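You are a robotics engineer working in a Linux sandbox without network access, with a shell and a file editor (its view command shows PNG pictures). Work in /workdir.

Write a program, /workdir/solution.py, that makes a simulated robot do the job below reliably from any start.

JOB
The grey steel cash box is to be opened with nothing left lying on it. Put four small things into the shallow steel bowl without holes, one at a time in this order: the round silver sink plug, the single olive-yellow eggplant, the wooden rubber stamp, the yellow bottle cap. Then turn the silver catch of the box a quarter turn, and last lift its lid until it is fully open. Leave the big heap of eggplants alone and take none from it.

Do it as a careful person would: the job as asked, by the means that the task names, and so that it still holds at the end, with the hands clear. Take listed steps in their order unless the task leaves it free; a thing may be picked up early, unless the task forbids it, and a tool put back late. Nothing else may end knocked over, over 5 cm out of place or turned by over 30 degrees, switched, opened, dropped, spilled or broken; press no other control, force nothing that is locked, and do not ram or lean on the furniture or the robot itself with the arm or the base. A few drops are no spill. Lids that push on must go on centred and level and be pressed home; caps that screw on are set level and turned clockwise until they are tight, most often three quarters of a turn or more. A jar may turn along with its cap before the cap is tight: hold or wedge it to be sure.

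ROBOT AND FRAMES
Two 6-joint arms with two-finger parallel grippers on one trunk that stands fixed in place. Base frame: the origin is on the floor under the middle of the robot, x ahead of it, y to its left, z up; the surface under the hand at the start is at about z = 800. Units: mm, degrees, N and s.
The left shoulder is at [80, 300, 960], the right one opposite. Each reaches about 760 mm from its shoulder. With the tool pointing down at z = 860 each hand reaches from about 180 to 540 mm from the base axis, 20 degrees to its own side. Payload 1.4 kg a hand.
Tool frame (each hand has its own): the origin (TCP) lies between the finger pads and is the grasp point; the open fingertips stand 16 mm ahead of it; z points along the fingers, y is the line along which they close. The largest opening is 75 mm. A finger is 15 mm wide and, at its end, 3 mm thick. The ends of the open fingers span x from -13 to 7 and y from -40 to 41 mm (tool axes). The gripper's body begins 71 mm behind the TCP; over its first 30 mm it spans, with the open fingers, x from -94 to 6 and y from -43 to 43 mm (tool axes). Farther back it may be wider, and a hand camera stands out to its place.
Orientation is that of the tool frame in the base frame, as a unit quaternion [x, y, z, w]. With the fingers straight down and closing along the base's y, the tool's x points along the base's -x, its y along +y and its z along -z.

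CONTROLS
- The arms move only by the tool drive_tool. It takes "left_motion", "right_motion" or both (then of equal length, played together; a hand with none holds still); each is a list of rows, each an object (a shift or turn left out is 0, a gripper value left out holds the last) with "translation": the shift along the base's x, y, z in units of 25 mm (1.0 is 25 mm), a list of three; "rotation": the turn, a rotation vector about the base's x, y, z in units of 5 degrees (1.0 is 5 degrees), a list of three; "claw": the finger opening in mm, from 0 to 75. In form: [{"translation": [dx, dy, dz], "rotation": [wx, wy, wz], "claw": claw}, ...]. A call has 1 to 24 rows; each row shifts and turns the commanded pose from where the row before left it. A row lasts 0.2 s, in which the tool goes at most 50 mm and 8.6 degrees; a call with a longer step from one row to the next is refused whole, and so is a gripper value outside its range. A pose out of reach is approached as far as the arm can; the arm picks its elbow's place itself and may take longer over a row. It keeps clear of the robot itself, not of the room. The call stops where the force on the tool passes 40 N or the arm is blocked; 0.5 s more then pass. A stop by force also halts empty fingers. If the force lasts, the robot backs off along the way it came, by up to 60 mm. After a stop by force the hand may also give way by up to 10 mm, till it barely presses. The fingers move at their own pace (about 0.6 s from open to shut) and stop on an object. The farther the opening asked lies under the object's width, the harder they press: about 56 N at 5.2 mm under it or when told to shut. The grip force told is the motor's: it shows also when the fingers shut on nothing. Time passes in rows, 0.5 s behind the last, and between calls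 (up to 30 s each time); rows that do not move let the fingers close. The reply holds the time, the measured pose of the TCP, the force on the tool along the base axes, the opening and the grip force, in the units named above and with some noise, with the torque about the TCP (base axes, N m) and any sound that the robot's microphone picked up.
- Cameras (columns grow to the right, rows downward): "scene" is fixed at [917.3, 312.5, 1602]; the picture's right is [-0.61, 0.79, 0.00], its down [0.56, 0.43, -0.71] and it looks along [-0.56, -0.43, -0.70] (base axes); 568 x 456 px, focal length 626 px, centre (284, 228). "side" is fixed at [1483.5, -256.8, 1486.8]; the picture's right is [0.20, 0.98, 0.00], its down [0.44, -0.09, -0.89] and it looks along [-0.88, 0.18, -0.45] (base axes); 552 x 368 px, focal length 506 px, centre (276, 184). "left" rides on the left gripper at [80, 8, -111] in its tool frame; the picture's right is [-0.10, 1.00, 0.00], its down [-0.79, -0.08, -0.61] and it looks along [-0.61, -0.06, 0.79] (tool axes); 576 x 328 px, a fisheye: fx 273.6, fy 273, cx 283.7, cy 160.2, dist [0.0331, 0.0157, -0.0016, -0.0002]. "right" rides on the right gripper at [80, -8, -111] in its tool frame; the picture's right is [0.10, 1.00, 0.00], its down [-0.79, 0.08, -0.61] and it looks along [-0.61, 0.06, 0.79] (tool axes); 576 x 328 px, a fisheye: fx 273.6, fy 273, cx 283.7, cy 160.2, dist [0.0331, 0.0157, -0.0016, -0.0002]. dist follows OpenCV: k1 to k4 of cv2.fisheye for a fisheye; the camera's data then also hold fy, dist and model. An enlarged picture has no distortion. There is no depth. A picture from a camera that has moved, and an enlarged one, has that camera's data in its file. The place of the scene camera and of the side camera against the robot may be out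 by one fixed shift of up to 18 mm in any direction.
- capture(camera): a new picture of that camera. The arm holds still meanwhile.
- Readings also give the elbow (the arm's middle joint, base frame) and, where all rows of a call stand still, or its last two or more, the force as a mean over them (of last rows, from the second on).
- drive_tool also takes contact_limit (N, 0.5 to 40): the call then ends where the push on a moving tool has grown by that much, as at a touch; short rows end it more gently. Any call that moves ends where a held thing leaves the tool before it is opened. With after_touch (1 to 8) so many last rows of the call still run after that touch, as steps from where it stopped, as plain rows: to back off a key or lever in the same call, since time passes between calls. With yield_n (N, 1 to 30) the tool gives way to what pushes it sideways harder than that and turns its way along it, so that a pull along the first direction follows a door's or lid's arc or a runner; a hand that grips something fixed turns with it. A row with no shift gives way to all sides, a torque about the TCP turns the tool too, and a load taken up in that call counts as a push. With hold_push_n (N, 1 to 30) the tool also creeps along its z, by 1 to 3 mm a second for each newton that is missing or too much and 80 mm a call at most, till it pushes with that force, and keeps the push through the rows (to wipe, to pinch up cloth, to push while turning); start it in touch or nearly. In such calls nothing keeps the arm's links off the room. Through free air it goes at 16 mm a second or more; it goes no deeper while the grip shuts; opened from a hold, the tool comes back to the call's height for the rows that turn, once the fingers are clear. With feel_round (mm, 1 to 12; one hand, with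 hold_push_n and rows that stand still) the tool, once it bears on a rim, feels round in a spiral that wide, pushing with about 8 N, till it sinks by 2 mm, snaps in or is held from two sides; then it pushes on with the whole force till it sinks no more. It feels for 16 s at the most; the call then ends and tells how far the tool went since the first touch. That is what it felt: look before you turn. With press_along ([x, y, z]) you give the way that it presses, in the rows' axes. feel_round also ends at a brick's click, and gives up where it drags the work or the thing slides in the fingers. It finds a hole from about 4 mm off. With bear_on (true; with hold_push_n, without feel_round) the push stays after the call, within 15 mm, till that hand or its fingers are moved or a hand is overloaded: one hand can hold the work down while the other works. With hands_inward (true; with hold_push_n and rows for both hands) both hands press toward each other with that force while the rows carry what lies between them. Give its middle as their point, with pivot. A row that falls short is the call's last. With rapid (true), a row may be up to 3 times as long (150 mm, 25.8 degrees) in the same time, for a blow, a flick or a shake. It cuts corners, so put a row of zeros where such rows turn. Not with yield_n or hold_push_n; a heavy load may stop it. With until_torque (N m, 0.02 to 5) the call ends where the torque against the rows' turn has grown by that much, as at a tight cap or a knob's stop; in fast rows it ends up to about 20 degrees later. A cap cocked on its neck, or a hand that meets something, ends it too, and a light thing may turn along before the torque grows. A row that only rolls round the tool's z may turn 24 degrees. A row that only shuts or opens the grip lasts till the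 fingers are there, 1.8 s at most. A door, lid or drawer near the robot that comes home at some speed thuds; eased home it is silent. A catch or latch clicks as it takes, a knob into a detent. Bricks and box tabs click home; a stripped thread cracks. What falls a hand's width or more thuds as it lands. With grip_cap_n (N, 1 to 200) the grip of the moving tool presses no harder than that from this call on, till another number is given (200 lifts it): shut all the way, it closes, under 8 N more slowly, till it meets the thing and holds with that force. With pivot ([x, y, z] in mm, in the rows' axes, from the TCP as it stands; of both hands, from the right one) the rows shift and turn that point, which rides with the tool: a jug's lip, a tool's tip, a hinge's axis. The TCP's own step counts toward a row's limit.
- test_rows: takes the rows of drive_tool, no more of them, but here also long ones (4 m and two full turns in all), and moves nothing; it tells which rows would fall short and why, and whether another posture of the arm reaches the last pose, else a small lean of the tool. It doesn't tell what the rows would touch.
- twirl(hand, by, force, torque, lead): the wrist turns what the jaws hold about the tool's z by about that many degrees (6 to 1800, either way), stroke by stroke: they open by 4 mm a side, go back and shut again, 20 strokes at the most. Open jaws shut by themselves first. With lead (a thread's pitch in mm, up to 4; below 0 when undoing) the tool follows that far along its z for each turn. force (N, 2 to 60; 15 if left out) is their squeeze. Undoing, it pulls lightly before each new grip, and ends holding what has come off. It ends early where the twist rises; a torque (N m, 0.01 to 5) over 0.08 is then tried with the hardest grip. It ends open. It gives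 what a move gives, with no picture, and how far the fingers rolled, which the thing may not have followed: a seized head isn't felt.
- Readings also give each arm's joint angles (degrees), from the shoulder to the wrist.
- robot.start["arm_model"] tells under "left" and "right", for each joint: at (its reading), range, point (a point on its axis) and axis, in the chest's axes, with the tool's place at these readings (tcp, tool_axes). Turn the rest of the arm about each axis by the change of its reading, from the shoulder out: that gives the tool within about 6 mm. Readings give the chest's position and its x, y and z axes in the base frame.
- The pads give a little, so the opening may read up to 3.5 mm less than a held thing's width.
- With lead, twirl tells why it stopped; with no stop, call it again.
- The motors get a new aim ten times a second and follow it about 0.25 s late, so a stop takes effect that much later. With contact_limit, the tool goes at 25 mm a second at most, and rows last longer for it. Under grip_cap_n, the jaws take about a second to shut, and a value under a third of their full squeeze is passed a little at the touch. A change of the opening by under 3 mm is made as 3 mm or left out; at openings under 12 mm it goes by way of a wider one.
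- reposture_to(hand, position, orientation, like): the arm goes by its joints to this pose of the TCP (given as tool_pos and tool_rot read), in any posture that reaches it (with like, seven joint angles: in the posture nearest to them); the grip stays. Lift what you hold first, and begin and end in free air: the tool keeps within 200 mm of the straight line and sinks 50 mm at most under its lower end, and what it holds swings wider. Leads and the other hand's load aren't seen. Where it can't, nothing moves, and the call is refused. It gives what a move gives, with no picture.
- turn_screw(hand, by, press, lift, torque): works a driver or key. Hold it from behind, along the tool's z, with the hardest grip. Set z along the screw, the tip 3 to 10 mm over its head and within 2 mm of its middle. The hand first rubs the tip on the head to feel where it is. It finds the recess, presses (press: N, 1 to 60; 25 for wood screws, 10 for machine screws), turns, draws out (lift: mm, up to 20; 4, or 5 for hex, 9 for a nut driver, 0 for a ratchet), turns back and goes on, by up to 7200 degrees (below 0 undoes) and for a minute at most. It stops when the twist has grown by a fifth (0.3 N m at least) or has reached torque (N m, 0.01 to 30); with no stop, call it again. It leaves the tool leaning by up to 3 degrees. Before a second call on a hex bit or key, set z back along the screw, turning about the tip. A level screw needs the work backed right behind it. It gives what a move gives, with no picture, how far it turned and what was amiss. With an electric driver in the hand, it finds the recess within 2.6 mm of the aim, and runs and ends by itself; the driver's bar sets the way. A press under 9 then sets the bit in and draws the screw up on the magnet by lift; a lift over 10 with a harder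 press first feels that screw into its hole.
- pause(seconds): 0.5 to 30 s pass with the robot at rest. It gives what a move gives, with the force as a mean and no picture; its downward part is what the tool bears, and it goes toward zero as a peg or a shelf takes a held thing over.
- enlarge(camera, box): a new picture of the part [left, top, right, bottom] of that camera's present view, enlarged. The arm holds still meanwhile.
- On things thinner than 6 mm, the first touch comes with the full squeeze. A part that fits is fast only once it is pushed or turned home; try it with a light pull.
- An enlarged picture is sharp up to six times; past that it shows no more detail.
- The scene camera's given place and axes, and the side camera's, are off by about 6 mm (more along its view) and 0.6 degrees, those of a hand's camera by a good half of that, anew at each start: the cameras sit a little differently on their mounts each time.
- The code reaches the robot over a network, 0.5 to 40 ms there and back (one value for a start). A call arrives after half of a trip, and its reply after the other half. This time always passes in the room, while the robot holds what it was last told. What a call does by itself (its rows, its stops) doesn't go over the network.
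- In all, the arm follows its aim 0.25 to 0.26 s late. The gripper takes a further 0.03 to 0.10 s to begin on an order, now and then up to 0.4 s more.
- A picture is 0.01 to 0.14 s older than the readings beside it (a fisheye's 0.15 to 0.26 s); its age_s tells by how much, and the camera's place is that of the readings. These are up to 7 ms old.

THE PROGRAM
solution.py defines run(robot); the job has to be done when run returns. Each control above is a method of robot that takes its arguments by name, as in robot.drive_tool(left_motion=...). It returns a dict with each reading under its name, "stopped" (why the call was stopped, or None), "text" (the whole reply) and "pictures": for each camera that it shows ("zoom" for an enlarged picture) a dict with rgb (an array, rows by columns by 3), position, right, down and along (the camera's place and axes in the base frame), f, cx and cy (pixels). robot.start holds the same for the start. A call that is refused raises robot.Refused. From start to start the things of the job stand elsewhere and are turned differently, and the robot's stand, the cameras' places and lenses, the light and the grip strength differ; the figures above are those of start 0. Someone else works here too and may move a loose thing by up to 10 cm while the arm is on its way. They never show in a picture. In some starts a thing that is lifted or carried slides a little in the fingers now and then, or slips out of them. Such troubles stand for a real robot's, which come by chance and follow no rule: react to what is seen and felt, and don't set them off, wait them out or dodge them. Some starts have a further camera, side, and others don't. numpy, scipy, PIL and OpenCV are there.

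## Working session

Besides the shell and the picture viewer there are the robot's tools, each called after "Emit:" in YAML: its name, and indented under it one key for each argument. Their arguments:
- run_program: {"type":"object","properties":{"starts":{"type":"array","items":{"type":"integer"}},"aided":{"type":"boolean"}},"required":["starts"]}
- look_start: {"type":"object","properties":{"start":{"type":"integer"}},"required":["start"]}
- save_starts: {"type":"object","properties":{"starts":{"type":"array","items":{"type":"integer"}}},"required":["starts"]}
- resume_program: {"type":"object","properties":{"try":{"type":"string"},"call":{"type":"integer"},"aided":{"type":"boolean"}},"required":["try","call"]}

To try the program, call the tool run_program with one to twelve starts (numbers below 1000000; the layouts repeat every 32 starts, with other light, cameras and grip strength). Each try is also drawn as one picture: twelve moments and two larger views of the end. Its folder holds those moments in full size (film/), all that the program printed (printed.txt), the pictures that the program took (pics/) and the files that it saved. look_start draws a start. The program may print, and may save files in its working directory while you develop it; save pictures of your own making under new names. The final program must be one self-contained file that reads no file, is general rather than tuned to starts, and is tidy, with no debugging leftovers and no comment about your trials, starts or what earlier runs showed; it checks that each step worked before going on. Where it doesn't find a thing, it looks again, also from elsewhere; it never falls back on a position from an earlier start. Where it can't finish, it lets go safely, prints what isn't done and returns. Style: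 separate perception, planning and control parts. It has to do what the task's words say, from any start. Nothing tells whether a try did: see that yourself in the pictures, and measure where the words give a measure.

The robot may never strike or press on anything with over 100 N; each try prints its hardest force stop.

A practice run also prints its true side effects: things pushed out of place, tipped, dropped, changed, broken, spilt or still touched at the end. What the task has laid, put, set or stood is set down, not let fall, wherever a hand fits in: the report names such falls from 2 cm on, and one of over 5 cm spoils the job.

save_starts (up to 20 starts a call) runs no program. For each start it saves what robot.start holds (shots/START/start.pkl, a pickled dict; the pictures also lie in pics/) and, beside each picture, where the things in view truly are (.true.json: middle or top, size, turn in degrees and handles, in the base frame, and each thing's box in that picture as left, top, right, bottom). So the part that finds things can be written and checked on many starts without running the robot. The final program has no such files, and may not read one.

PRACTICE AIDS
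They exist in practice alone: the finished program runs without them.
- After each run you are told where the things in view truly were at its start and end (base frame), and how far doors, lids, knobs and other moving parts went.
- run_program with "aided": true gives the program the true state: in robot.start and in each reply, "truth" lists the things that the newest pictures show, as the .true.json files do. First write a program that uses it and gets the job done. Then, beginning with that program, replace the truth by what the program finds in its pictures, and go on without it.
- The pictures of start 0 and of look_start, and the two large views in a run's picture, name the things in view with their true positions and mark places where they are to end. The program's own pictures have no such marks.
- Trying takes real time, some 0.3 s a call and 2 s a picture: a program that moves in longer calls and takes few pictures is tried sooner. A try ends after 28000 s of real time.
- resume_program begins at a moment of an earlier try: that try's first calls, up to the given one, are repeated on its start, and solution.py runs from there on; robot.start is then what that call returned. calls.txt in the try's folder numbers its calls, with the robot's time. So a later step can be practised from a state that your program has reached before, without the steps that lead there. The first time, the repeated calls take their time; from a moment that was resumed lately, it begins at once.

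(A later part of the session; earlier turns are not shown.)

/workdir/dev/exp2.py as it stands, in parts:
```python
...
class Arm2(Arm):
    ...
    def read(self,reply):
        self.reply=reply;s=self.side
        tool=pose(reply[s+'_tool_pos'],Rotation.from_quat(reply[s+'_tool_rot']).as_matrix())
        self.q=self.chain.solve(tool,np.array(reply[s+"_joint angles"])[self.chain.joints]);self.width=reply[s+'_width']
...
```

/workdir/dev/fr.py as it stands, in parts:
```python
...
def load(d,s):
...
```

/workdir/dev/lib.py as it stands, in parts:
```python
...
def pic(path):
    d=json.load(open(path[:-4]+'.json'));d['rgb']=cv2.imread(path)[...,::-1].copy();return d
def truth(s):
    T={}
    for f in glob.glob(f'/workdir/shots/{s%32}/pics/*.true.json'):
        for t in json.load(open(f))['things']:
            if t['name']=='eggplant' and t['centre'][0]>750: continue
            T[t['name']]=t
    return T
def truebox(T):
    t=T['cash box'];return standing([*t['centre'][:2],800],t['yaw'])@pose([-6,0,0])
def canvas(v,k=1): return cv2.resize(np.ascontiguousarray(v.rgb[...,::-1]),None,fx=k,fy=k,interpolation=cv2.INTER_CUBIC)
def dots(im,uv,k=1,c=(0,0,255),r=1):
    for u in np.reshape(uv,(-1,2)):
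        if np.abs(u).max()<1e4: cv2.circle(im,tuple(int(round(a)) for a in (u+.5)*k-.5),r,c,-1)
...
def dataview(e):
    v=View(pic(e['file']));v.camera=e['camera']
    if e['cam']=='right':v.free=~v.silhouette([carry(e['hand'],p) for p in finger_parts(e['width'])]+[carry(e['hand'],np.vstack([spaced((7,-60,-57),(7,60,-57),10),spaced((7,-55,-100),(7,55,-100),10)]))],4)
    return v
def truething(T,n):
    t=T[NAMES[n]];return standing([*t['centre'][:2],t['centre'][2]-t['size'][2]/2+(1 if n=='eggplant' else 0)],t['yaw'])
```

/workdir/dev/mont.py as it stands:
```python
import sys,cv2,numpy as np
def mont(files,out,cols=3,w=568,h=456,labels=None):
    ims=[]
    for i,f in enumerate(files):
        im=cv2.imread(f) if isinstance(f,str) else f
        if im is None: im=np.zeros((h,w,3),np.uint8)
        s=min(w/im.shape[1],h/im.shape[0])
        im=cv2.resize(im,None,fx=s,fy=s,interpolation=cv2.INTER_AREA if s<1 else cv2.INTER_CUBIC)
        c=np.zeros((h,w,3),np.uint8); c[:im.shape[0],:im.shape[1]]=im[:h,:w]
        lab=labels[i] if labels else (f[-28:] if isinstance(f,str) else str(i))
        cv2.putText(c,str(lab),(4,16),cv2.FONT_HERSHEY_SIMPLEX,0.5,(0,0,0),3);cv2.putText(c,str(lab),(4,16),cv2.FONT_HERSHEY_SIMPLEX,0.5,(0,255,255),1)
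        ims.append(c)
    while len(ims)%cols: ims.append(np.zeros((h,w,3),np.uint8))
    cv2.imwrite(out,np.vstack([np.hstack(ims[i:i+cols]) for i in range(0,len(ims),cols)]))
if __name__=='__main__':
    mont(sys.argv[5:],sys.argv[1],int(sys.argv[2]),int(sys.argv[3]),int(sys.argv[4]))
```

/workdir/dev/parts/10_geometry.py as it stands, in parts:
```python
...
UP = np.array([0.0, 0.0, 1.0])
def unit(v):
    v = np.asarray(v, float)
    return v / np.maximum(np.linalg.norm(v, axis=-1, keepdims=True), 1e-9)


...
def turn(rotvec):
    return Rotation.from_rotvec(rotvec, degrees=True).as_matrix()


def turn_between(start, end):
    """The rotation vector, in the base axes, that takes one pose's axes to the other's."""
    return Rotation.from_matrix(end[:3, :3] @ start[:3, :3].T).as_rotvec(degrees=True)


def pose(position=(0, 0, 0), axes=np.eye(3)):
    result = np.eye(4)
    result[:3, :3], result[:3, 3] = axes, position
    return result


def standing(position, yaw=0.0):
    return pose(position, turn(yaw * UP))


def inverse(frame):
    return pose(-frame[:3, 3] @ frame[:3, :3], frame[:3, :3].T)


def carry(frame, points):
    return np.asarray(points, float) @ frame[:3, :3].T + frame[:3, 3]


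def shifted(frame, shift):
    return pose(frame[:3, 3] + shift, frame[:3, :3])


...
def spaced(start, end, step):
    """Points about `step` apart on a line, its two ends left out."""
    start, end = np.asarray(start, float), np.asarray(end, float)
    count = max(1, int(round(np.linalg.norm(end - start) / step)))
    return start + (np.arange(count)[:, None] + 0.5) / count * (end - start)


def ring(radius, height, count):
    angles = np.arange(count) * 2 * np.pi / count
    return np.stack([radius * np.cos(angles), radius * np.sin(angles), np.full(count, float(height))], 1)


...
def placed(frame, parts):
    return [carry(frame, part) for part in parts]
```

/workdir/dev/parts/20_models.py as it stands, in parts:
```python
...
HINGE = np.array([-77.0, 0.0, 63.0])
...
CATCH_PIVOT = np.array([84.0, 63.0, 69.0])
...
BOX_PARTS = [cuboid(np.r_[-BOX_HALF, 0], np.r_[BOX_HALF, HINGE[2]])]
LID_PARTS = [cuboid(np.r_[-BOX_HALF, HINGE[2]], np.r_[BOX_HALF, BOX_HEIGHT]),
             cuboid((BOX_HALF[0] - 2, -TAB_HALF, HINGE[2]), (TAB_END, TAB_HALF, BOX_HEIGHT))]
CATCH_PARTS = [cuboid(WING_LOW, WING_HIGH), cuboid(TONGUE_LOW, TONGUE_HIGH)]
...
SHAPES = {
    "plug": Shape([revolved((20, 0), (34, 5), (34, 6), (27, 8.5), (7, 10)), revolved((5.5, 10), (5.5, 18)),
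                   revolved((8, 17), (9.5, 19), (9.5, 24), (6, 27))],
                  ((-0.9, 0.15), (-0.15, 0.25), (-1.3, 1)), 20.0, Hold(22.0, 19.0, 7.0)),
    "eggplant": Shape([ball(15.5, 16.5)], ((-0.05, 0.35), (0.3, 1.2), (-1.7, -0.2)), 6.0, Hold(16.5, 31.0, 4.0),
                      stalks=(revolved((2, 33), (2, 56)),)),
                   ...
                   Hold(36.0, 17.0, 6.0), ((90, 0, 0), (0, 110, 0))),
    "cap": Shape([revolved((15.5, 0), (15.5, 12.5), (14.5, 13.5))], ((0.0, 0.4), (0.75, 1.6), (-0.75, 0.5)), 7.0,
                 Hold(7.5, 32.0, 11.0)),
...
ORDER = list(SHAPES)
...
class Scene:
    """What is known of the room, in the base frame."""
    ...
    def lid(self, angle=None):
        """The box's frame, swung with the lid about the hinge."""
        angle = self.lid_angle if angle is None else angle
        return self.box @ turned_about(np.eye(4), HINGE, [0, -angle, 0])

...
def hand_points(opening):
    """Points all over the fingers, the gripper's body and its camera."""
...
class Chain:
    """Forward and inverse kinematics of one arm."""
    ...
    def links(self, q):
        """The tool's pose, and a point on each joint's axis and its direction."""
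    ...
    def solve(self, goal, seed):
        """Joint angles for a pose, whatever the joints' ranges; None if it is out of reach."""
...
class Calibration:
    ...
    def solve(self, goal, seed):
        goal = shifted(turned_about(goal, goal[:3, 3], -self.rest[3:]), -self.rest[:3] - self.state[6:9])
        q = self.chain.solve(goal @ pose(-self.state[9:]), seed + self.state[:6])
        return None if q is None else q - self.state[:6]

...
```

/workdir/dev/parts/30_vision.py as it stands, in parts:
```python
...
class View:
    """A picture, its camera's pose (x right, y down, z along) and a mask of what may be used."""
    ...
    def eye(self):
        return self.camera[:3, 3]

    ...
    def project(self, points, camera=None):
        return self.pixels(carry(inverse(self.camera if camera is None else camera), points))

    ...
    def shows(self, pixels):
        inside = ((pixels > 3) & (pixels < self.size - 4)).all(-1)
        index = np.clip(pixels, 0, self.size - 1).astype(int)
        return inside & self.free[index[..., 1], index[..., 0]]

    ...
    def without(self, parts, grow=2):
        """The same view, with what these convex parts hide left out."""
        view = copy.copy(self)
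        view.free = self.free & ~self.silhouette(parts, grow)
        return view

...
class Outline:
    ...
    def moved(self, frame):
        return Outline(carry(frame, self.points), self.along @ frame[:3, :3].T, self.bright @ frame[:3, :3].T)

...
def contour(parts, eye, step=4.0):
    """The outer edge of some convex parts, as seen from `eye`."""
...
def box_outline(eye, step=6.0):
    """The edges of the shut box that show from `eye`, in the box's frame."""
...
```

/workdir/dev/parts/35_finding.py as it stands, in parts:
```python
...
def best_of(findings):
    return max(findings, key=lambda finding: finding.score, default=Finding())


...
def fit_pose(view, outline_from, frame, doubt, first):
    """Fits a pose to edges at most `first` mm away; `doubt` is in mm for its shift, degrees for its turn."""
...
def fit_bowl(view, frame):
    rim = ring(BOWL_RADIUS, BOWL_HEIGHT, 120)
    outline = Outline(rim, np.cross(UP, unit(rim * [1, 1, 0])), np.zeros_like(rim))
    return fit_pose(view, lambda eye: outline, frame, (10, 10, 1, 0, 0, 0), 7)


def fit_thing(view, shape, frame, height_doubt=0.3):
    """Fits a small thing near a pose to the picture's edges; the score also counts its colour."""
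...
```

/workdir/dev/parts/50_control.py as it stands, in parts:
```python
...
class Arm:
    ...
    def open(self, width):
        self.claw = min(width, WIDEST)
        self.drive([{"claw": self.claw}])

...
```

```bash
cd /workdir; python - <<'E'
p='dev/parts/20_models.py';s=open(p).read()
s=s.replace("((0.0, 0.4), (0.75, 1.6), (-0.75, 0.5))","((0.05, 0.4), (0.5, 1.6), (-0.6, 0.5))").replace("((-0.05, 0.35), (0.3, 1.2), (-1.7, -0.2))","((-0.18, 0.38), (0.3, 1.2), (-1.9, -0.25))")
open(p,'w').write(s)
p='dev/parts/35_finding.py';s=open(p).read()
s+='''

def find_angle(view, box, parts, pivot, axis, angles):
    """The angle of some parts, given about their pivot, that turn about an axis of the box; and its score."""
    view = copy.copy(view)
    view.camera = inverse(box) @ view.camera
    size = np.abs(np.vstack(parts)).max()
    found = best_of(fit_pose(view, lambda eye: contour(parts, eye, size / 25), pose(pivot, turn(angle * axis)),
                             np.r_[0.7, 0.7, 0.7, 5 * np.abs(axis)], size / 20) for angle in angles)
    return turn_between(np.eye(4), found.frame) @ axis, found.score


def find_catch_angle(view, box):
    return find_angle(view, box, CATCH_PARTS, CATCH_PIVOT, UP, range(0, 91, 6))


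def find_lid_angle(view, box):
    return find_angle(view, box, [part - HINGE for part in LID_PARTS], HINGE, np.array([0, -1.0, 0]), range(0, 101, 4))


def fit_open_box(view, scene):
    """The box by its body alone."""
    view = view.without(placed(scene.lid(), LID_PARTS), 4)
    return fit_pose(view, lambda eye: contour(BOX_PARTS, eye), scene.box, (6, 6, 0.3, 0, 0, 3), 10)
'''
open(p,'w').write(s)
E
cat > dev/ta.py <<'E'
exec(open('/workdir/dev/lib.py').read())
D=pickle.load(open('v/data.pkl','rb'));rng=np.random.default_rng(0)
for s in sorted({e['s'] for e in D}):
    R=[e for e in D if e['s']==s and e['cam']=='right'];Z=[e for e in D if e['s']==s and e['zoom']];o=f'{s}'
    for e in [e for e in R[22:] if e['width']>74 and e['T']['cash box lid']['now']<1][:-1]+[Z[4]]:
        a,sc=find_catch_angle(dataview(e),truebox(e['T']));o+=f" | {e['T']['cash box catch']['now']:.0f}>{a:.0f} {sc:.2f}"
    e=Z[5];v=dataview(e);B=truebox(e['T']);sc=Scene(B@standing([*rng.normal(0,4,2),0],rng.normal(0,1.5)),lid_angle=100);f=fit_open_box(v,sc);a,q=find_lid_angle(v,f.frame)
    o+=f" || lid {e['T']['cash box lid']['now']:.0f}>{a:.1f} {q:.2f} box {f.frame[:3,3]-B[:3,3]} {f.score:.2f}"
    a,q=find_lid_angle(dataview(Z[2]),truebox(Z[2]['T']));o+=f' shut {a:.1f} {q:.2f}'
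    print(o)
E
python dev/ta.py
```

```text
1 | 0>-1 0.91 | 81>82 0.63 | 81>82 0.62 | 90>90 0.69 | 90>94 0.70 | 90>91 0.74 || lid 100>100.9 0.88 box [ 0.7 -0.8  0. ] 0.57 shut -0.3 0.90
2 | 0>-1 0.86 | 87>86 0.67 | 87>87 0.73 | 90>90 0.74 | 90>92 0.85 | 90>91 0.49 || lid 100>101.1 0.85 box [ 0.3  0.2 -0.2] 0.79 shut -1.2 0.89
3 | 0>-0 0.82 | 86>85 0.69 | 86>86 0.72 | 90>90 0.71 | 90>93 0.84 | 90>90 0.57 || lid 100>100.2 0.83 box [ 1.2  1.1 -0. ] 0.71 shut -1.2 0.74
5 | 0>-1 0.83 | 88>90 0.58 | 88>86 0.82 | 88>87 0.67 || lid 100>99.4 0.73 box [ 0.2 -0.8 -0.2] 0.78 shut 0.5 0.80
7 | 0>-0 0.84 | 85>85 0.68 | 85>87 0.56 | 90>90 0.72 | 90>91 0.83 | 90>91 0.68 || lid 100>1.0 0.41 box [ 2.8  3.3 -0.3] 0.54 shut 0.0 0.89
9 | 0>-0 0.90 | 90>90 0.66 | 90>92 0.75 | 90>90 0.51 || lid 100>100.8 0.90 box [-3.2  1.9 -0.2] 0.68 shut -1.3 0.86
11 | 0>0 0.88 | 90>89 0.73 | 90>93 0.80 | 90>90 0.37 || lid 100>100.0 0.90 box [-0.1  0.  -0.2] 0.64 shut -0.1 0.90
13 | 0>-0 0.79 | 90>90 0.61 | 90>92 0.82 | 90>91 0.72 || lid 100>100.8 0.87 box [-3.6  1.8 -0. ] 0.55 shut -0.3 0.94
15 | 0>-1 0.88 | 90>92 0.58 | 90>92 0.84 | 90>90 0.25 || lid 100>100.1 0.88 box [ 0.4 -0.2 -0.2] 0.74 shut -2.0 0.89
17 | 0>-1 0.87 | 81>83 0.71 | 81>82 0.65 | 90>90 0.75 | 90>91 0.81 | 90>91 0.48 || lid 100>101.0 0.86 box [ 0.5 -0.7 -0.1] 0.67 shut -1.1 0.84
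19 | 0>-0 0.85 | 90>91 0.74 | 90>91 0.84 | 90>91 0.60 || lid 100>100.2 0.90 box [ 0.2 -0.5 -0.2] 0.62 shut -1.3 0.76
21 | 0>-1 0.85 | 90>90 0.69 | 90>90 0.85 | 90>89 0.67 || lid 100>99.2 0.75 box [-0.3  0.2 -0.2] 0.75 shut 0.1 0.84
28 | 0>-0 0.86 | 90>90 0.68 | 90>90 0.74 | 90>88 0.45 || lid 100>100.1 0.85 box [ 0.9  1.4 -0. ] 0.53 shut -1.2 0.74
31 | 0>-1 0.88 | 85>88 0.68 | 85>86 0.76 | 90>90 0.69 | 90>93 0.80 | 90>91 0.73 || lid 100>100.8 0.84 box [ 0.2 -0.3 -0.1] 0.69 shut -1.3 0.77
```

```bash
cd /workdir; cat > dev/ov.py <<'E'
exec(open('/workdir/dev/lib.py').read())
D=pickle.load(open('v/data.pkl','rb'));ims=[];L=[]
for s in (7,9,28):
    e=[e for e in D if e['s']==s and e['zoom']][5];v=dataview(e);k=2;B=truebox(e['T']);sc=Scene(B,lid_angle=100);f=fit_open_box(v,sc);im=canvas(v,k)
    dots(im,v.project(contour(placed(f.frame,BOX_PARTS),v.eye,4).points),k,(0,0,255),2);dots(im,v.project(contour(placed(sc.lid(),LID_PARTS),v.eye,4).points),k,(255,0,0),2);ims.append(im);L.append(str(f.frame[:3,3]-B[:3,3])+str(np.round(find_lid_angle(v,B),2)))
for s in (7,9,28):
    e=[e for e in D if e['s']==s and e['cam']=='right'][-1];v=dataview(e);k=2;B=truebox(e['T']);sc=Scene(B,lid_angle=100);im=canvas(v,k)
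    dots(im,v.project(contour(placed(sc.lid(),LID_PARTS),v.eye,4).points),k,(255,0,0),2);ims.append(im);L.append('')
mont(ims,'v/a.png',3,560,450,L)
E
python dev/ov.py
```

```text
(no output)
```

View /workdir/v/a.png

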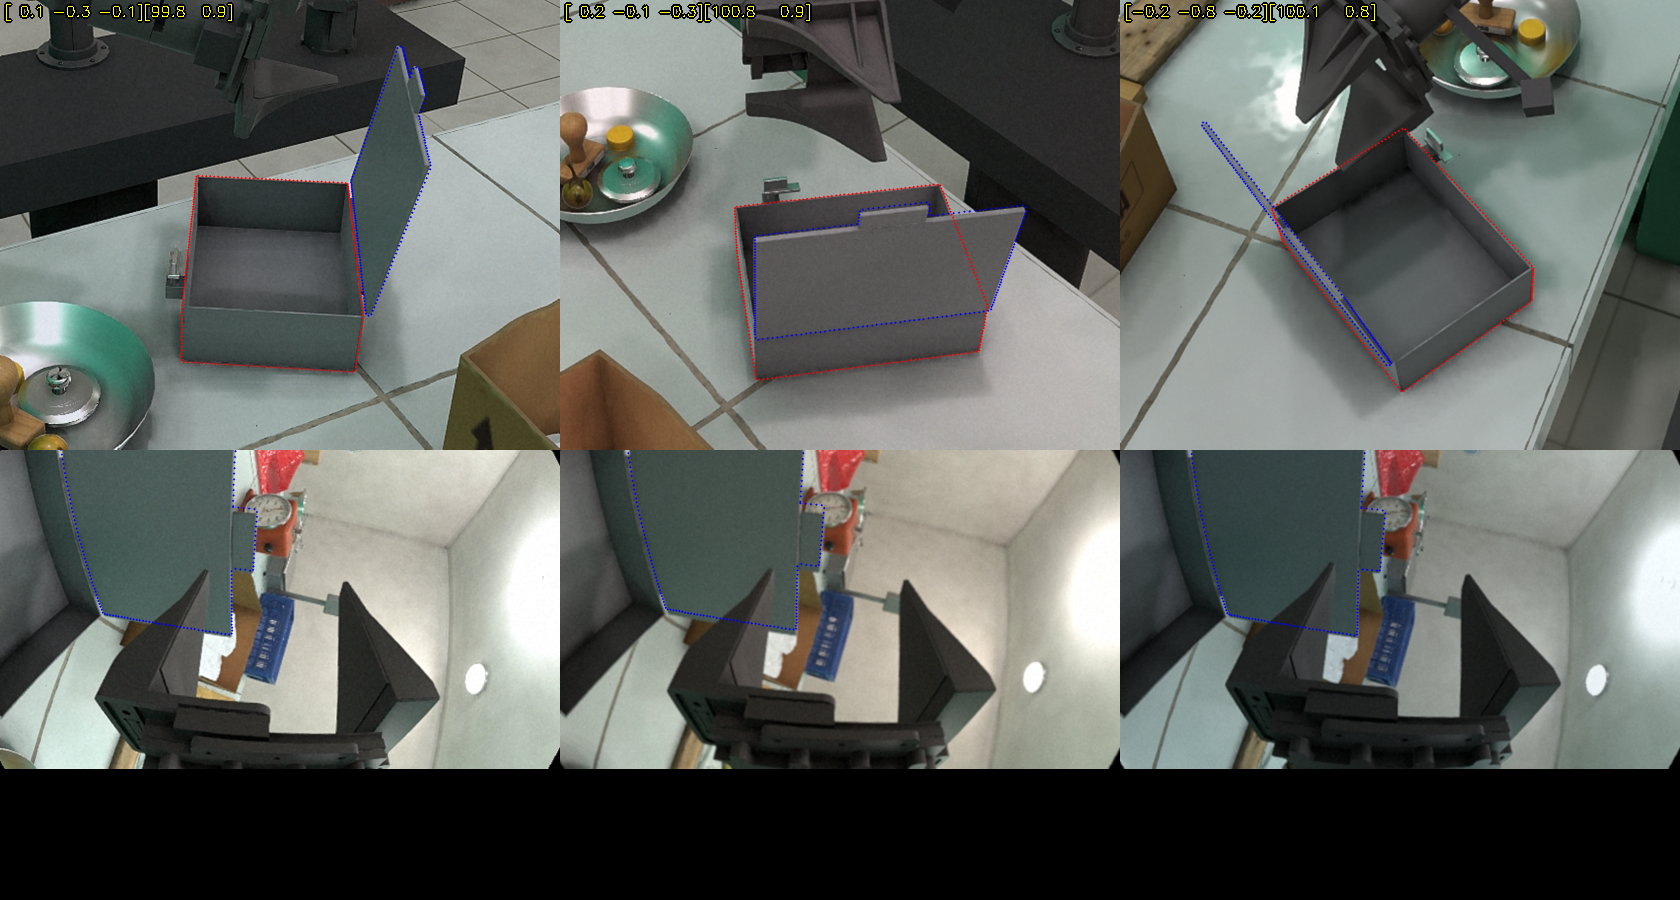

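```bash
cd /workdir; grep -h -E '^(mount|look|cal)' runs/007_start19/log.txt | head -12; for d in runs/00[67]*; do grep -h '^look' $d/log.txt | awk '{printf "%s/%s ", $(NF-1), $NF}'; echo; done; cat > dev/ov.py <<'E'
exec(open('/workdir/dev/lib.py').read())
D=pickle.load(open('v/data.pkl','rb'));ims=[];L=[]
for k in (0,1,2,7):
    e=[e for e in D if e['s']==19 and e['cam']=='right'][k];v=dataview(e);B=truebox(e['T']);im=canvas(v,2)
    dots(im,v.project(box_outline(carry(inverse(B),v.eye)).moved(B).points),2,(0,0,255),2);ims.append(im)
mont(ims,'v/a.png',2,800,456)
for sw in (45,60):
  o=[]
  for s in range(32):
    st=pickle.load(open(f'shots/{s}/start.pkl','rb'));eye=np.array(st['pictures']['scene']['position']);T=truth(s);m=[]
    P=np.vstack([ring(130,840,12)+[*T['scale bowl']['centre'][:2],0],ring(140,860,12)+[*T['cash box']['centre'][:2],0]])
    for side in('left','right'):
        ch=Chain(st['arm_model'][side],np.array(st['chest position']));q=ch.solve(shifted(ch.tool,[-40,0,90]),ch.home);q[0]-=sw;t,J,_=ch.links(q)
        A=np.vstack([spaced(a,b,20) for a,b in zip(J,J[1:])]+[carry(t,hand_points(75)[::9])]);r=unit(P-eye);d=A-eye
        m.append(np.linalg.norm(d[:,None]-(d@r.T)[...,None]*r,axis=2).min())
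    o.append(f'{s}:{m[0]:.0f},{m[1]:.0f}')
  print(sw,*o)
print(ch.range,t[:3,3])
E
python dev/ov.py
```

```text
mount [  81.7   -6.6 -107.6] 1.0
look [-0.1 -1.3  0.5 -0.7 -1.4 -0.7] 111 133
look [-1.7  1.  -0.3 -0.1  0.2  0.3] 128 144
cal [ 0.6 -0.3  0.2 -0.2  1.8  0.6 -2.  -1.2 -0.2 -1.1  0.2  0.3]
look [ 1.1 -0.7 -1.4  0.2 -0.2 -0.2] 77 118
look [ 0.6 -0.9 -1.8 -0.4 -0.   0.2] 43 63
look [-0.6  0.4  0.1  0.1  0.1  0.1] 35 48
look [ 1.  -0.5  0.3 -0.   0.  -0.1] 74 89
look [ 0.2  0.5  1.3  0.4 -0.3 -0.4] 121 147
look [ 0.8  0.8 -0.6 -0.5  0.4  0.4] 67 113
88/119 104/135 113/157 48/71 35/49 74/117 121/155 47/80 64/112 
110/131 124/138 100/116 46/70 20/26 78/97 142/156 57/88 69/112 
106/125 123/141 73/112 41/61 33/45 69/88 106/135 65/112 
108/131 121/141 77/110 44/63 37/48 71/90 130/155 64/110 
113/134 119/138 65/108 44/66 29/45 62/91 113/141 64/110 
118/141 114/141 22/110 45/70 33/46 70/103 129/155 52/89 65/112 
111/133 128/144 77/118 43/63 35/48 74/89 121/147 67/113 
100/125 124/141 75/110 41/62 36/48 68/91 125/154 62/110 
98/118 120/138 84/118 43/66 32/47 65/90 100/127 65/109 
104/127 119/142 73/108 45/67 32/45 70/100 137/155 57/90 66/111 
99/124 116/136 68/111 44/66 31/46 67/97 102/134 49/78 62/110 
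103/125 119/138 76/107 43/66 20/28 73/97 130/155 67/113 
102/130 126/145 72/113 44/66 34/51 65/89 108/130 51/80 62/109 
98/118 122/145 74/115 41/63 34/51 78/99 102/129 64/113 
45 0:292,238 1:305,236 2:296,282 3:187,238 4:250,278 5:290,267 6:298,291 7:221,214 8:237,219 9:230,223 10:276,278 11:286,257 12:242,227 13:263,234 14:272,319 15:265,217 16:282,243 17:256,268 18:258,241 19:259,245 20:303,211 21:252,249 22:284,248 23:300,319 24:313,282 25:243,275 26:286,257 27:276,253 28:159,200 29:282,216 30:322,286 31:170,222
60 0:298,293 1:375,284 2:345,339 3:210,312 4:307,341 5:296,341 6:343,348 7:222,251 8:237,272 9:268,274 10:301,320 11:304,319 12:268,264 13:304,280 14:273,391 15:330,278 16:283,316 17:328,334 18:306,291 19:260,302 20:334,254 21:253,325 22:312,325 23:301,395 24:314,349 25:244,351 26:287,317 27:277,319 28:184,269 29:282,291 30:334,347 31:211,290
[[-148.  173.]
 [ -88.  118.]
 [   2.  175.]
 [ -88.   88.]
 [   2.  178.]
 [-118.  118.]] [ 209.3 -557.4  974.4]
```

View /workdir/v/a.png

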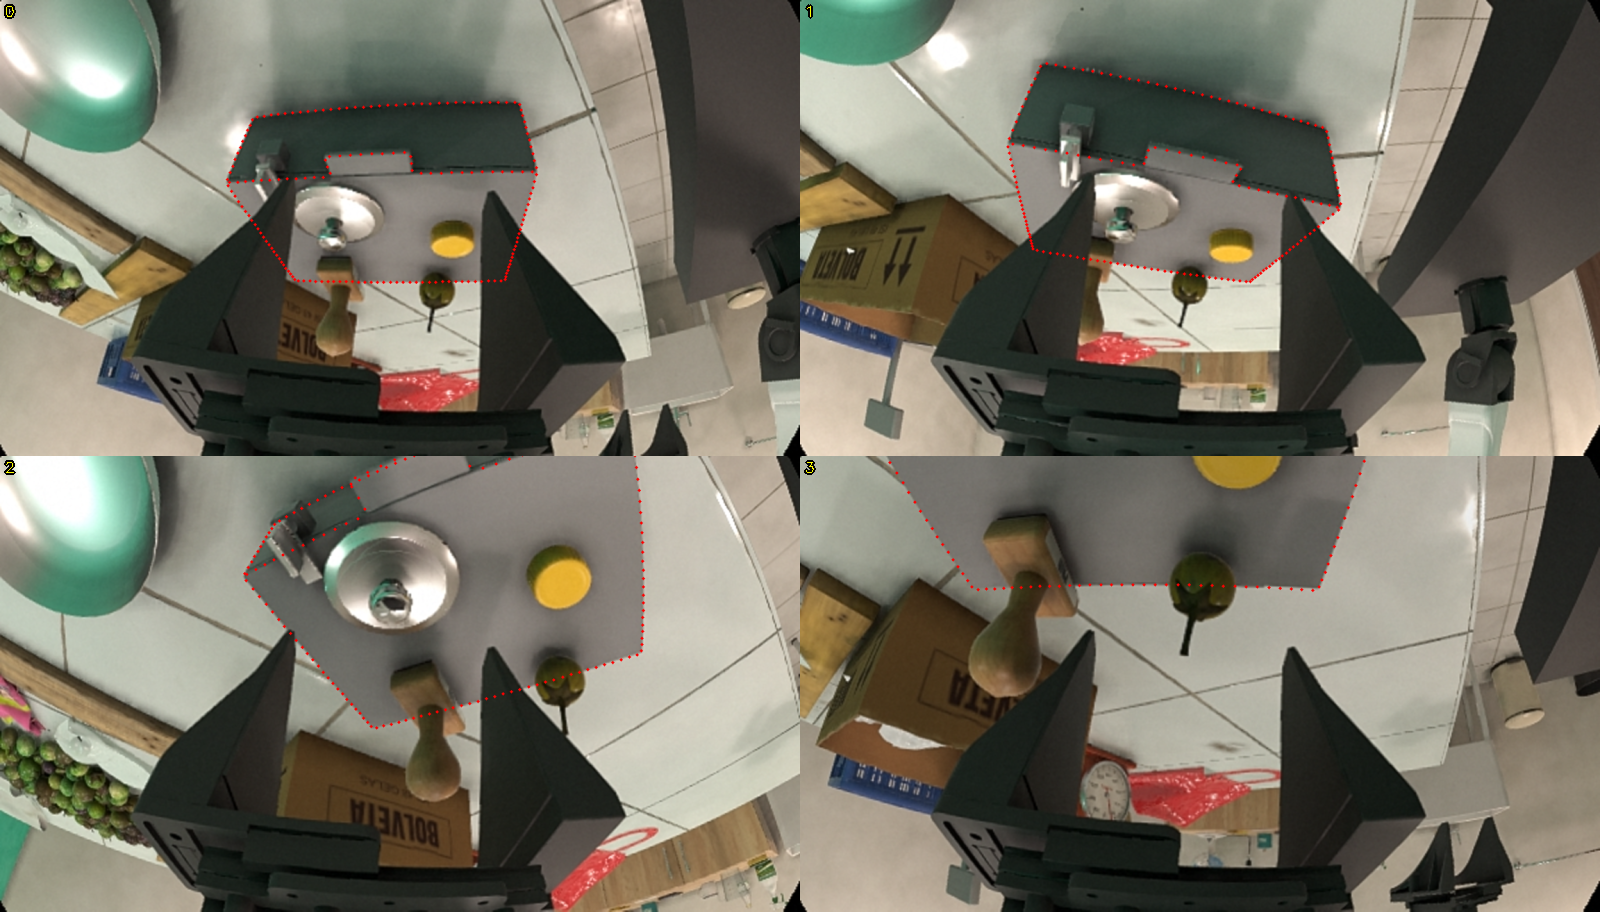

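```bash
cd /workdir; grep -h -E '^(mount|look|cal|  +moved|==|at|grip)' runs/007_start17/log.txt | head -14|cut -c1-200; cat > dev/ov.py <<'E'
exec(open('/workdir/dev/lib.py').read())
D=pickle.load(open('v/data.pkl','rb'));ims=[];L=[]
for k in (0,1,2,3):
    e=[e for e in D if e['s']==17 and e['cam']=='right'][k];v=dataview(e);B=truebox(e['T']);im=canvas(v,2)
    dots(im,v.project(box_outline(carry(inverse(B),v.eye)).moved(B).points),2,(0,0,255),2);ims.append(im);L.append(f"{e['file'][-14:]} age {pic(e['file']).get('age_s')} t {e['t']}")
mont(ims,'v/a.png',2,800,456,L)
E
python dev/ov.py; sed -n 14,26p runs/007_start17/calls.txt | cut -c1-200
```

```text
mount [  81.6   -7.3 -106.4] 0.9
look [-1.7  9.9  7.2  2.8 -4.4  1.6] 118 141
look [-1.8  1.9 -1.3 -0.1 -0.2  0.1] 114 141
cal [  0.8  -0.7  -0.1  -4.4   0.3  -1.  -15.8  -5.4  -0.8  -0.9   0.2   0.4]
== plug [493.4 -19.2 894.6] lean 20.0 [32.  58.3 38.  69.6 94.8 15.3] 25.3
look [ 6.6  1.8  5.7  0.  -0.1  0.4] 22 110
at [ 0.2 -0.9 -0.1] ([-6.0, -3.3, -1.1], [0.04, 0.01, -0.02], 45.1, 0.2, None, 28.1)
grip ([-3.7, -2.0, 0.5], [0.05, -0.06, 0.03], 19.6, 19.9, None, 30.5)
== eggplant [484.4  93.6 886.4] lean 35.0 [41.2 57.  46.8 46.5 89.3  0.4] 35.0
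look [ 3.9 -2.9 -2.1 -0.5  0.2 -0.2] 45 70
at [ 0.1  0.8 -0. ] ([2.8, 1.8, 3.5], [0.06, 0.11, 0.0], 56.0, 0.0, None, 57.2)
grip ([-1.2, -1.8, 1.1], [0.08, 0.05, -0.01], 30.1, 5.7, None, 60.0)
   moved plug [ 586.  -244.   803.5] [ 588.  -242.   803.5] 0 t 73.9
   moved bowl [ 597. -266.  800.] [ 600. -263.  800.]  t 73.9
14 17.4 s drive_tool
15 17.4 s capture
16 17.5 s capture
17 18.8 s drive_tool
18 21.3 s drive_tool
19 22.1 s drive_tool
20 22.1 s capture
21 22.2 s capture
22 23.1 s drive_tool
23 25.1 s drive_tool
24 25.9 s drive_tool
25 27.4 s drive_tool
26 28.1 s drive_tool
```

View /workdir/v/a.png

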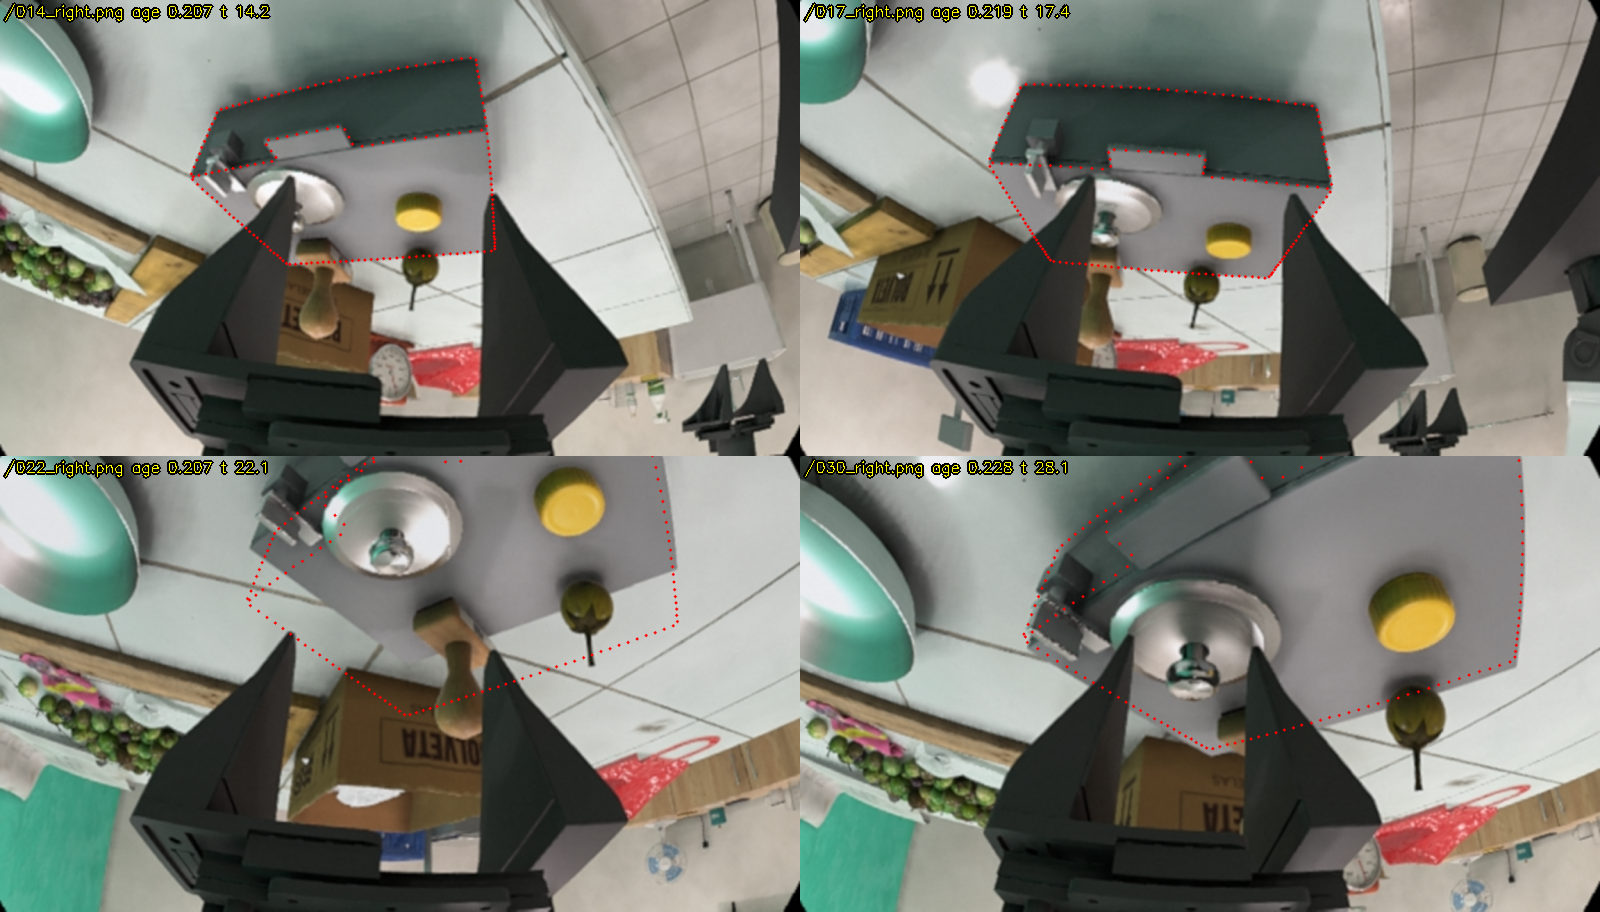

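```bash
cd /workdir; python - <<'E'
exec(open('/workdir/dev/lib.py').read())
L=pickle.load(open('runs/007_start17/calls.pkl','rb'))
st=pickle.load(open('shots/17/start.pkl','rb'));ch=Chain(st['arm_model']['right'],np.array(st['chest position']))
for i in range(10,28):
    n,kw,r,T=L[i]
    if n=='drive_tool': print(i+1,len(kw['right_motion']),r['t'],r['right_tool_pos'],r['right_joint angles'],r['right_contact_force'],r['right_moment'],r['stopped'],np.array([x.get('rotation',[0,0,0]) for x in kw['right_motion']]).sum(0)*5)
    else: print(i+1,n,kw)
print(L[17][2]['text'][:500])
v0=View(pic('runs/007_start17/pics/000_right.png'));given=inverse(pose(st['right_tool_pos'],Rotation.from_quat(st['right_tool_rot']).as_matrix()))@v0.camera
v=View(pic('runs/007_start17/pics/022_right.png'));print(ch.solve(v.camera@inverse(given),ch.home))
E
```

```text
11 1 14.2 [381.5, -49.0, 934.7] [37.8, 23.8, 0.0, 85.5, 53.2, 89.4, -0.6] [-2.7, -2.7, -1.3] [0.0, 0.04, 0.04] None [0 0 0]
12 capture {'camera': 'right'}
13 6 16.6 [412.3, -80.2, 915.9] [29.9, 25.9, 0.0, 86.8, 50.7, 78.6, -25.2] [-2.1, 0.3, 0.6] [-0.06, 0.01, -0.04] None [ 3.6  0.9 18.6]
14 1 17.4 [412.3, -80.3, 915.9] [29.9, 25.9, 0.0, 86.8, 50.7, 78.6, -25.2] [-1.0, -0.2, 1.6] [-0.03, 0.0, -0.04] None [0 0 0]
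15 capture {'camera': 'right'}
16 capture {'camera': 'scene'}
17 1 18.8 [412.3, -80.3, 915.9] [29.9, 25.9, 0.0, 86.8, 50.7, 78.6, -25.2] [-2.4, 0.2, 1.1] [-0.05, 0.07, -0.06] None [0 0 0]
18 10 21.3 [483.0, -34.8, 929.9] [32.3, 60.7, 0.0, 23.5, 83.2, 94.8, 15.4] [-0.7, -1.0, 0.7] [-0.01, 0.11, 0.03] None [ -6.9   1.3 -41.3]
19 1 22.1 [485.3, -33.1, 924.0] [32.3, 61.6, 0.0, 23.1, 82.6, 94.8, 15.4] [8.6, 4.9, 1.3] [-0.06, 0.12, 0.05] None [0 0 0]
20 capture {'camera': 'right'}
21 capture {'camera': 'scene'}
22 1 23.1 [487.0, -31.7, 933.2] [32.4, 58.7, 0.0, 26.7, 80.1, 94.9, 15.7] [-1.9, -1.9, 0.0] [0.04, -0.01, 0.04] None [0 0 0]
23 7 25.1 [491.3, -32.2, 895.8] [32.1, 56.8, 0.0, 39.0, 70.3, 94.9, 15.6] [-8.4, -3.8, -4.5] [0.01, 0.06, -0.03] None [ 0.6 -1.1  0. ]
24 1 25.9 [499.8, -25.9, 915.6] [32.2, 58.4, 0.0, 31.6, 73.4, 95.0, 15.3] [-2.0, -1.4, 0.3] [0.07, -0.09, 0.03] None [ 0.2 -0.2  0.4]
25 5 27.4 [494.4, -30.5, 887.7] [32.0, 57.8, 0.0, 38.9, 69.2, 94.5, 15.3] [-4.5, -2.6, 1.3] [-0.02, -0.03, -0.03] None [-1.   2.5 -0.1]
26 1 28.1 [495.8, -30.7, 888.0] [32.0, 58.8, 0.0, 37.1, 70.3, 95.0, 15.3] [-6.0, -3.3, -1.1] [0.04, 0.01, -0.02] None [-0.7 -0.6 -0. ]
27 capture {'camera': 'right'}
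28 3 30.5 [496.8, -29.8, 887.8] [32.1, 58.8, 0.0, 37.0, 70.0, 95.0, 15.3] [-3.7, -2.0, 0.5] [0.05, -0.06, 0.03] None [0 0 0]
t: 21.3
left_tool_pos: [247.7, 528.2, 981.8]
left_tool_rot: [-0.423, 0.906, 0.007, 0.001]
left_contact_force: [2.7, 1.4, 1.5]
left_moment: [0.03, 0.04, 0.1]
left_width: 74.9
left_grip_force: 0.0
left_joint angles: [-50.2, 14.3, 0.0, 87.9, 77.3, 90.7, -0.2]
left_elbow: [115.0, 364.9, 1215.9]
right_tool_pos: [483.0, -34.8, 929.9]
right_tool_rot: [-0.141, 0.983, 0.007, 0.118]
right_contact_force: [-0.7, -1.0, 0.7]
right_moment: [-0.01, 0.11, 0.03]
right_width: 74.9
right_grip_force: 0.1
right_joint
[32.4 61.1 23.9 82.3 94.8 15.5]
```

```bash
cd /workdir; cat > dev/tl.py <<'E'
exec(open('/workdir/dev/lib.py').read())
D=pickle.load(open('v/data.pkl','rb'));np.set_printoptions(precision=2);ims=[];L=[]
for n,k in zip(ORDER,(5,10,15,20)):
    P=[];E=[];B=[];Q=[]
    for s in sorted({e['s'] for e in D}):
        R=[e for e in D if e['s']==s and e['cam']=='right'];e=R[k];g=R[k-2];sh=SHAPES[n]
        load=inverse(g['hand'])@truething(g['T'],n)@pose([-1.8,-1.5,0] if n=='eggplant' else [0,0,0]);load[1,3]-=carry(load,sh.hold.height*UP)[1];tr=e['hand']@load
        v=dataview(e);f=fit_thing(v,sh,tr,3);P.append(f.score);E.append(f.frame[:3,3]-tr[:3,3]);Q.append(fit_thing(v,sh,shifted(tr,7*UP),6).frame[2,3]-tr[2,3])
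        b=pose([*e['T']['scale bowl']['centre'][:2],800]);w=v.without(placed(tr,sh.parts));fb=fit_bowl(w,b);rim=ring(97.5,43,120)+b[:3,3]
        B.append((fb.score,w.shows(w.project(rim)).mean(),*(fb.frame[:3,3]-b[:3,3]),max(fit_bowl(w,shifted(b,d)).score for d in ring(35,0,6))))
        if s in(3,7,13):
            im=canvas(v,2);dots(im,v.project(contour(placed(f.frame,sh.parts),v.eye,2).points),2,(0,0,255),1);dots(im,v.project(carry(fb.frame,ring(97.5,43,120))),2,(255,0,0),2);ims.append(im);L.append(f'{f.score:.2f} {fb.score:.2f}')
    print(n,'load',np.array(P),'\n err',np.mean(E,0),np.std(E,0),'from +7',np.round(Q),'\n bowl',*np.array(B).T[[0,1,5]],np.array(B)[:,2:5].mean(0),np.array(B)[:,2:5].std(0),sep='\n  ')
mont(ims,'v/a.png',3,576,328,L)
E
python dev/tl.py
```

```text
plug
  load
  [0.7  0.83 0.77 0.77 0.8  0.8  0.74 0.79 0.8  0.74 0.78 0.78 0.8  0.76]
  
 err
  [ 0.67  0.27 -0.21]
  [1.35 0.28 1.64]
  from +7
  [ 1.  1. -0.  1. -0. -0.  0.  3.  3.  2. -2. -0.  3.  1.]
  
 bowl
  [0.77 0.75 0.76 0.8  0.78 0.8  0.8  0.78 0.72 0.15 0.81 0.81 0.8  0.77]
  [0.66 0.7  0.68 0.66 0.61 0.6  0.62 0.63 0.61 0.63 0.61 0.62 0.57 0.63]
  [0.16 0.25 0.25 0.17 0.23 0.19 0.19 0.17 0.18 0.24 0.22 0.23 0.19 0.23]
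  [ 0.56 -3.27 -2.9 ]
  [1.81 2.01 1.03]
eggplant
  load
  [0.54 0.52 0.5  0.5  0.56 0.6  0.5  0.52 0.58 0.52 0.55 0.51 0.52 0.56]
  
 err
  [-4.21 -0.87  2.41]
  [2.37 1.04 0.6 ]
  from +7
  [8. 8. 8. 7. 3. 6. 4. 5. 9. 8. 6. 6. 2. 9.]
  
 bowl
  [0.82 0.38 0.41 0.84 0.4  0.36 0.37 0.46 0.76 0.76 0.38 0.75 0.74 0.43]
  [0.52 0.57 0.57 0.59 0.47 0.52 0.53 0.54 0.5  0.55 0.5  0.52 0.48 0.51]
  [0.11 0.46 0.4  0.82 0.18 0.19 0.17 0.73 0.09 0.16 0.15 0.18 0.1  0.16]
  [-4.6  -4.38 -1.4 ]
  [4.02 2.25 1.5 ]
stamp
  load
  [0.52 0.49 0.54 0.35 0.66 0.42 0.45 0.41 0.65 0.6  0.57 0.65 0.6  0.67]
  
 err
  [-0.88 -0.39 -0.17]
  [1.98 1.1  1.94]
  from +7
  [8. 4. 1. 5. 6. 7. 5. 2. 7. 7. 6. 6. 6. 6.]
  
 bowl
  [0.72 0.14 0.85 0.21 0.72 0.31 0.88 0.83 0.68 0.47 0.87 0.87 0.66 0.32]
  [0.65 0.57 0.63 0.67 0.54 0.57 0.66 0.63 0.6  0.55 0.62 0.59 0.54 0.59]
  [0.18 0.38 0.14 0.36 0.2  0.15 0.19 0.19 0.15 0.67 0.15 0.23 0.17 0.17]
  [-4.08 -5.25 -2.27]
  [2.92 2.17 1.23]
cap
  load
  [0.38 0.22 0.17 0.43 0.39 0.29 0.5  0.4  0.44 0.58 0.29 0.39 0.23 0.26]
  
 err
  [-0.22  0.17 -0.01]
  [1.53 0.73 0.82]
  from +7
  [ 1.  0.  1.  1.  0.  2.  8.  7.  2.  6.  9.  1. 10.  0.]
  
 bowl
  [0.63 0.23 0.34 0.71 0.85 0.22 0.24 0.31 0.7  0.74 0.53 0.25 0.67 0.29]
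  [0.75 0.78 0.76 0.77 0.63 0.63 0.69 0.76 0.72 0.78 0.67 0.72 0.64 0.63]
  [0.18 0.25 0.2  0.28 0.26 0.22 0.2  0.29 0.25 0.2  0.25 0.27 0.23 0.23]
  [-0.58 -3.08 -1.37]
  [1.05 1.98 1.15]
```

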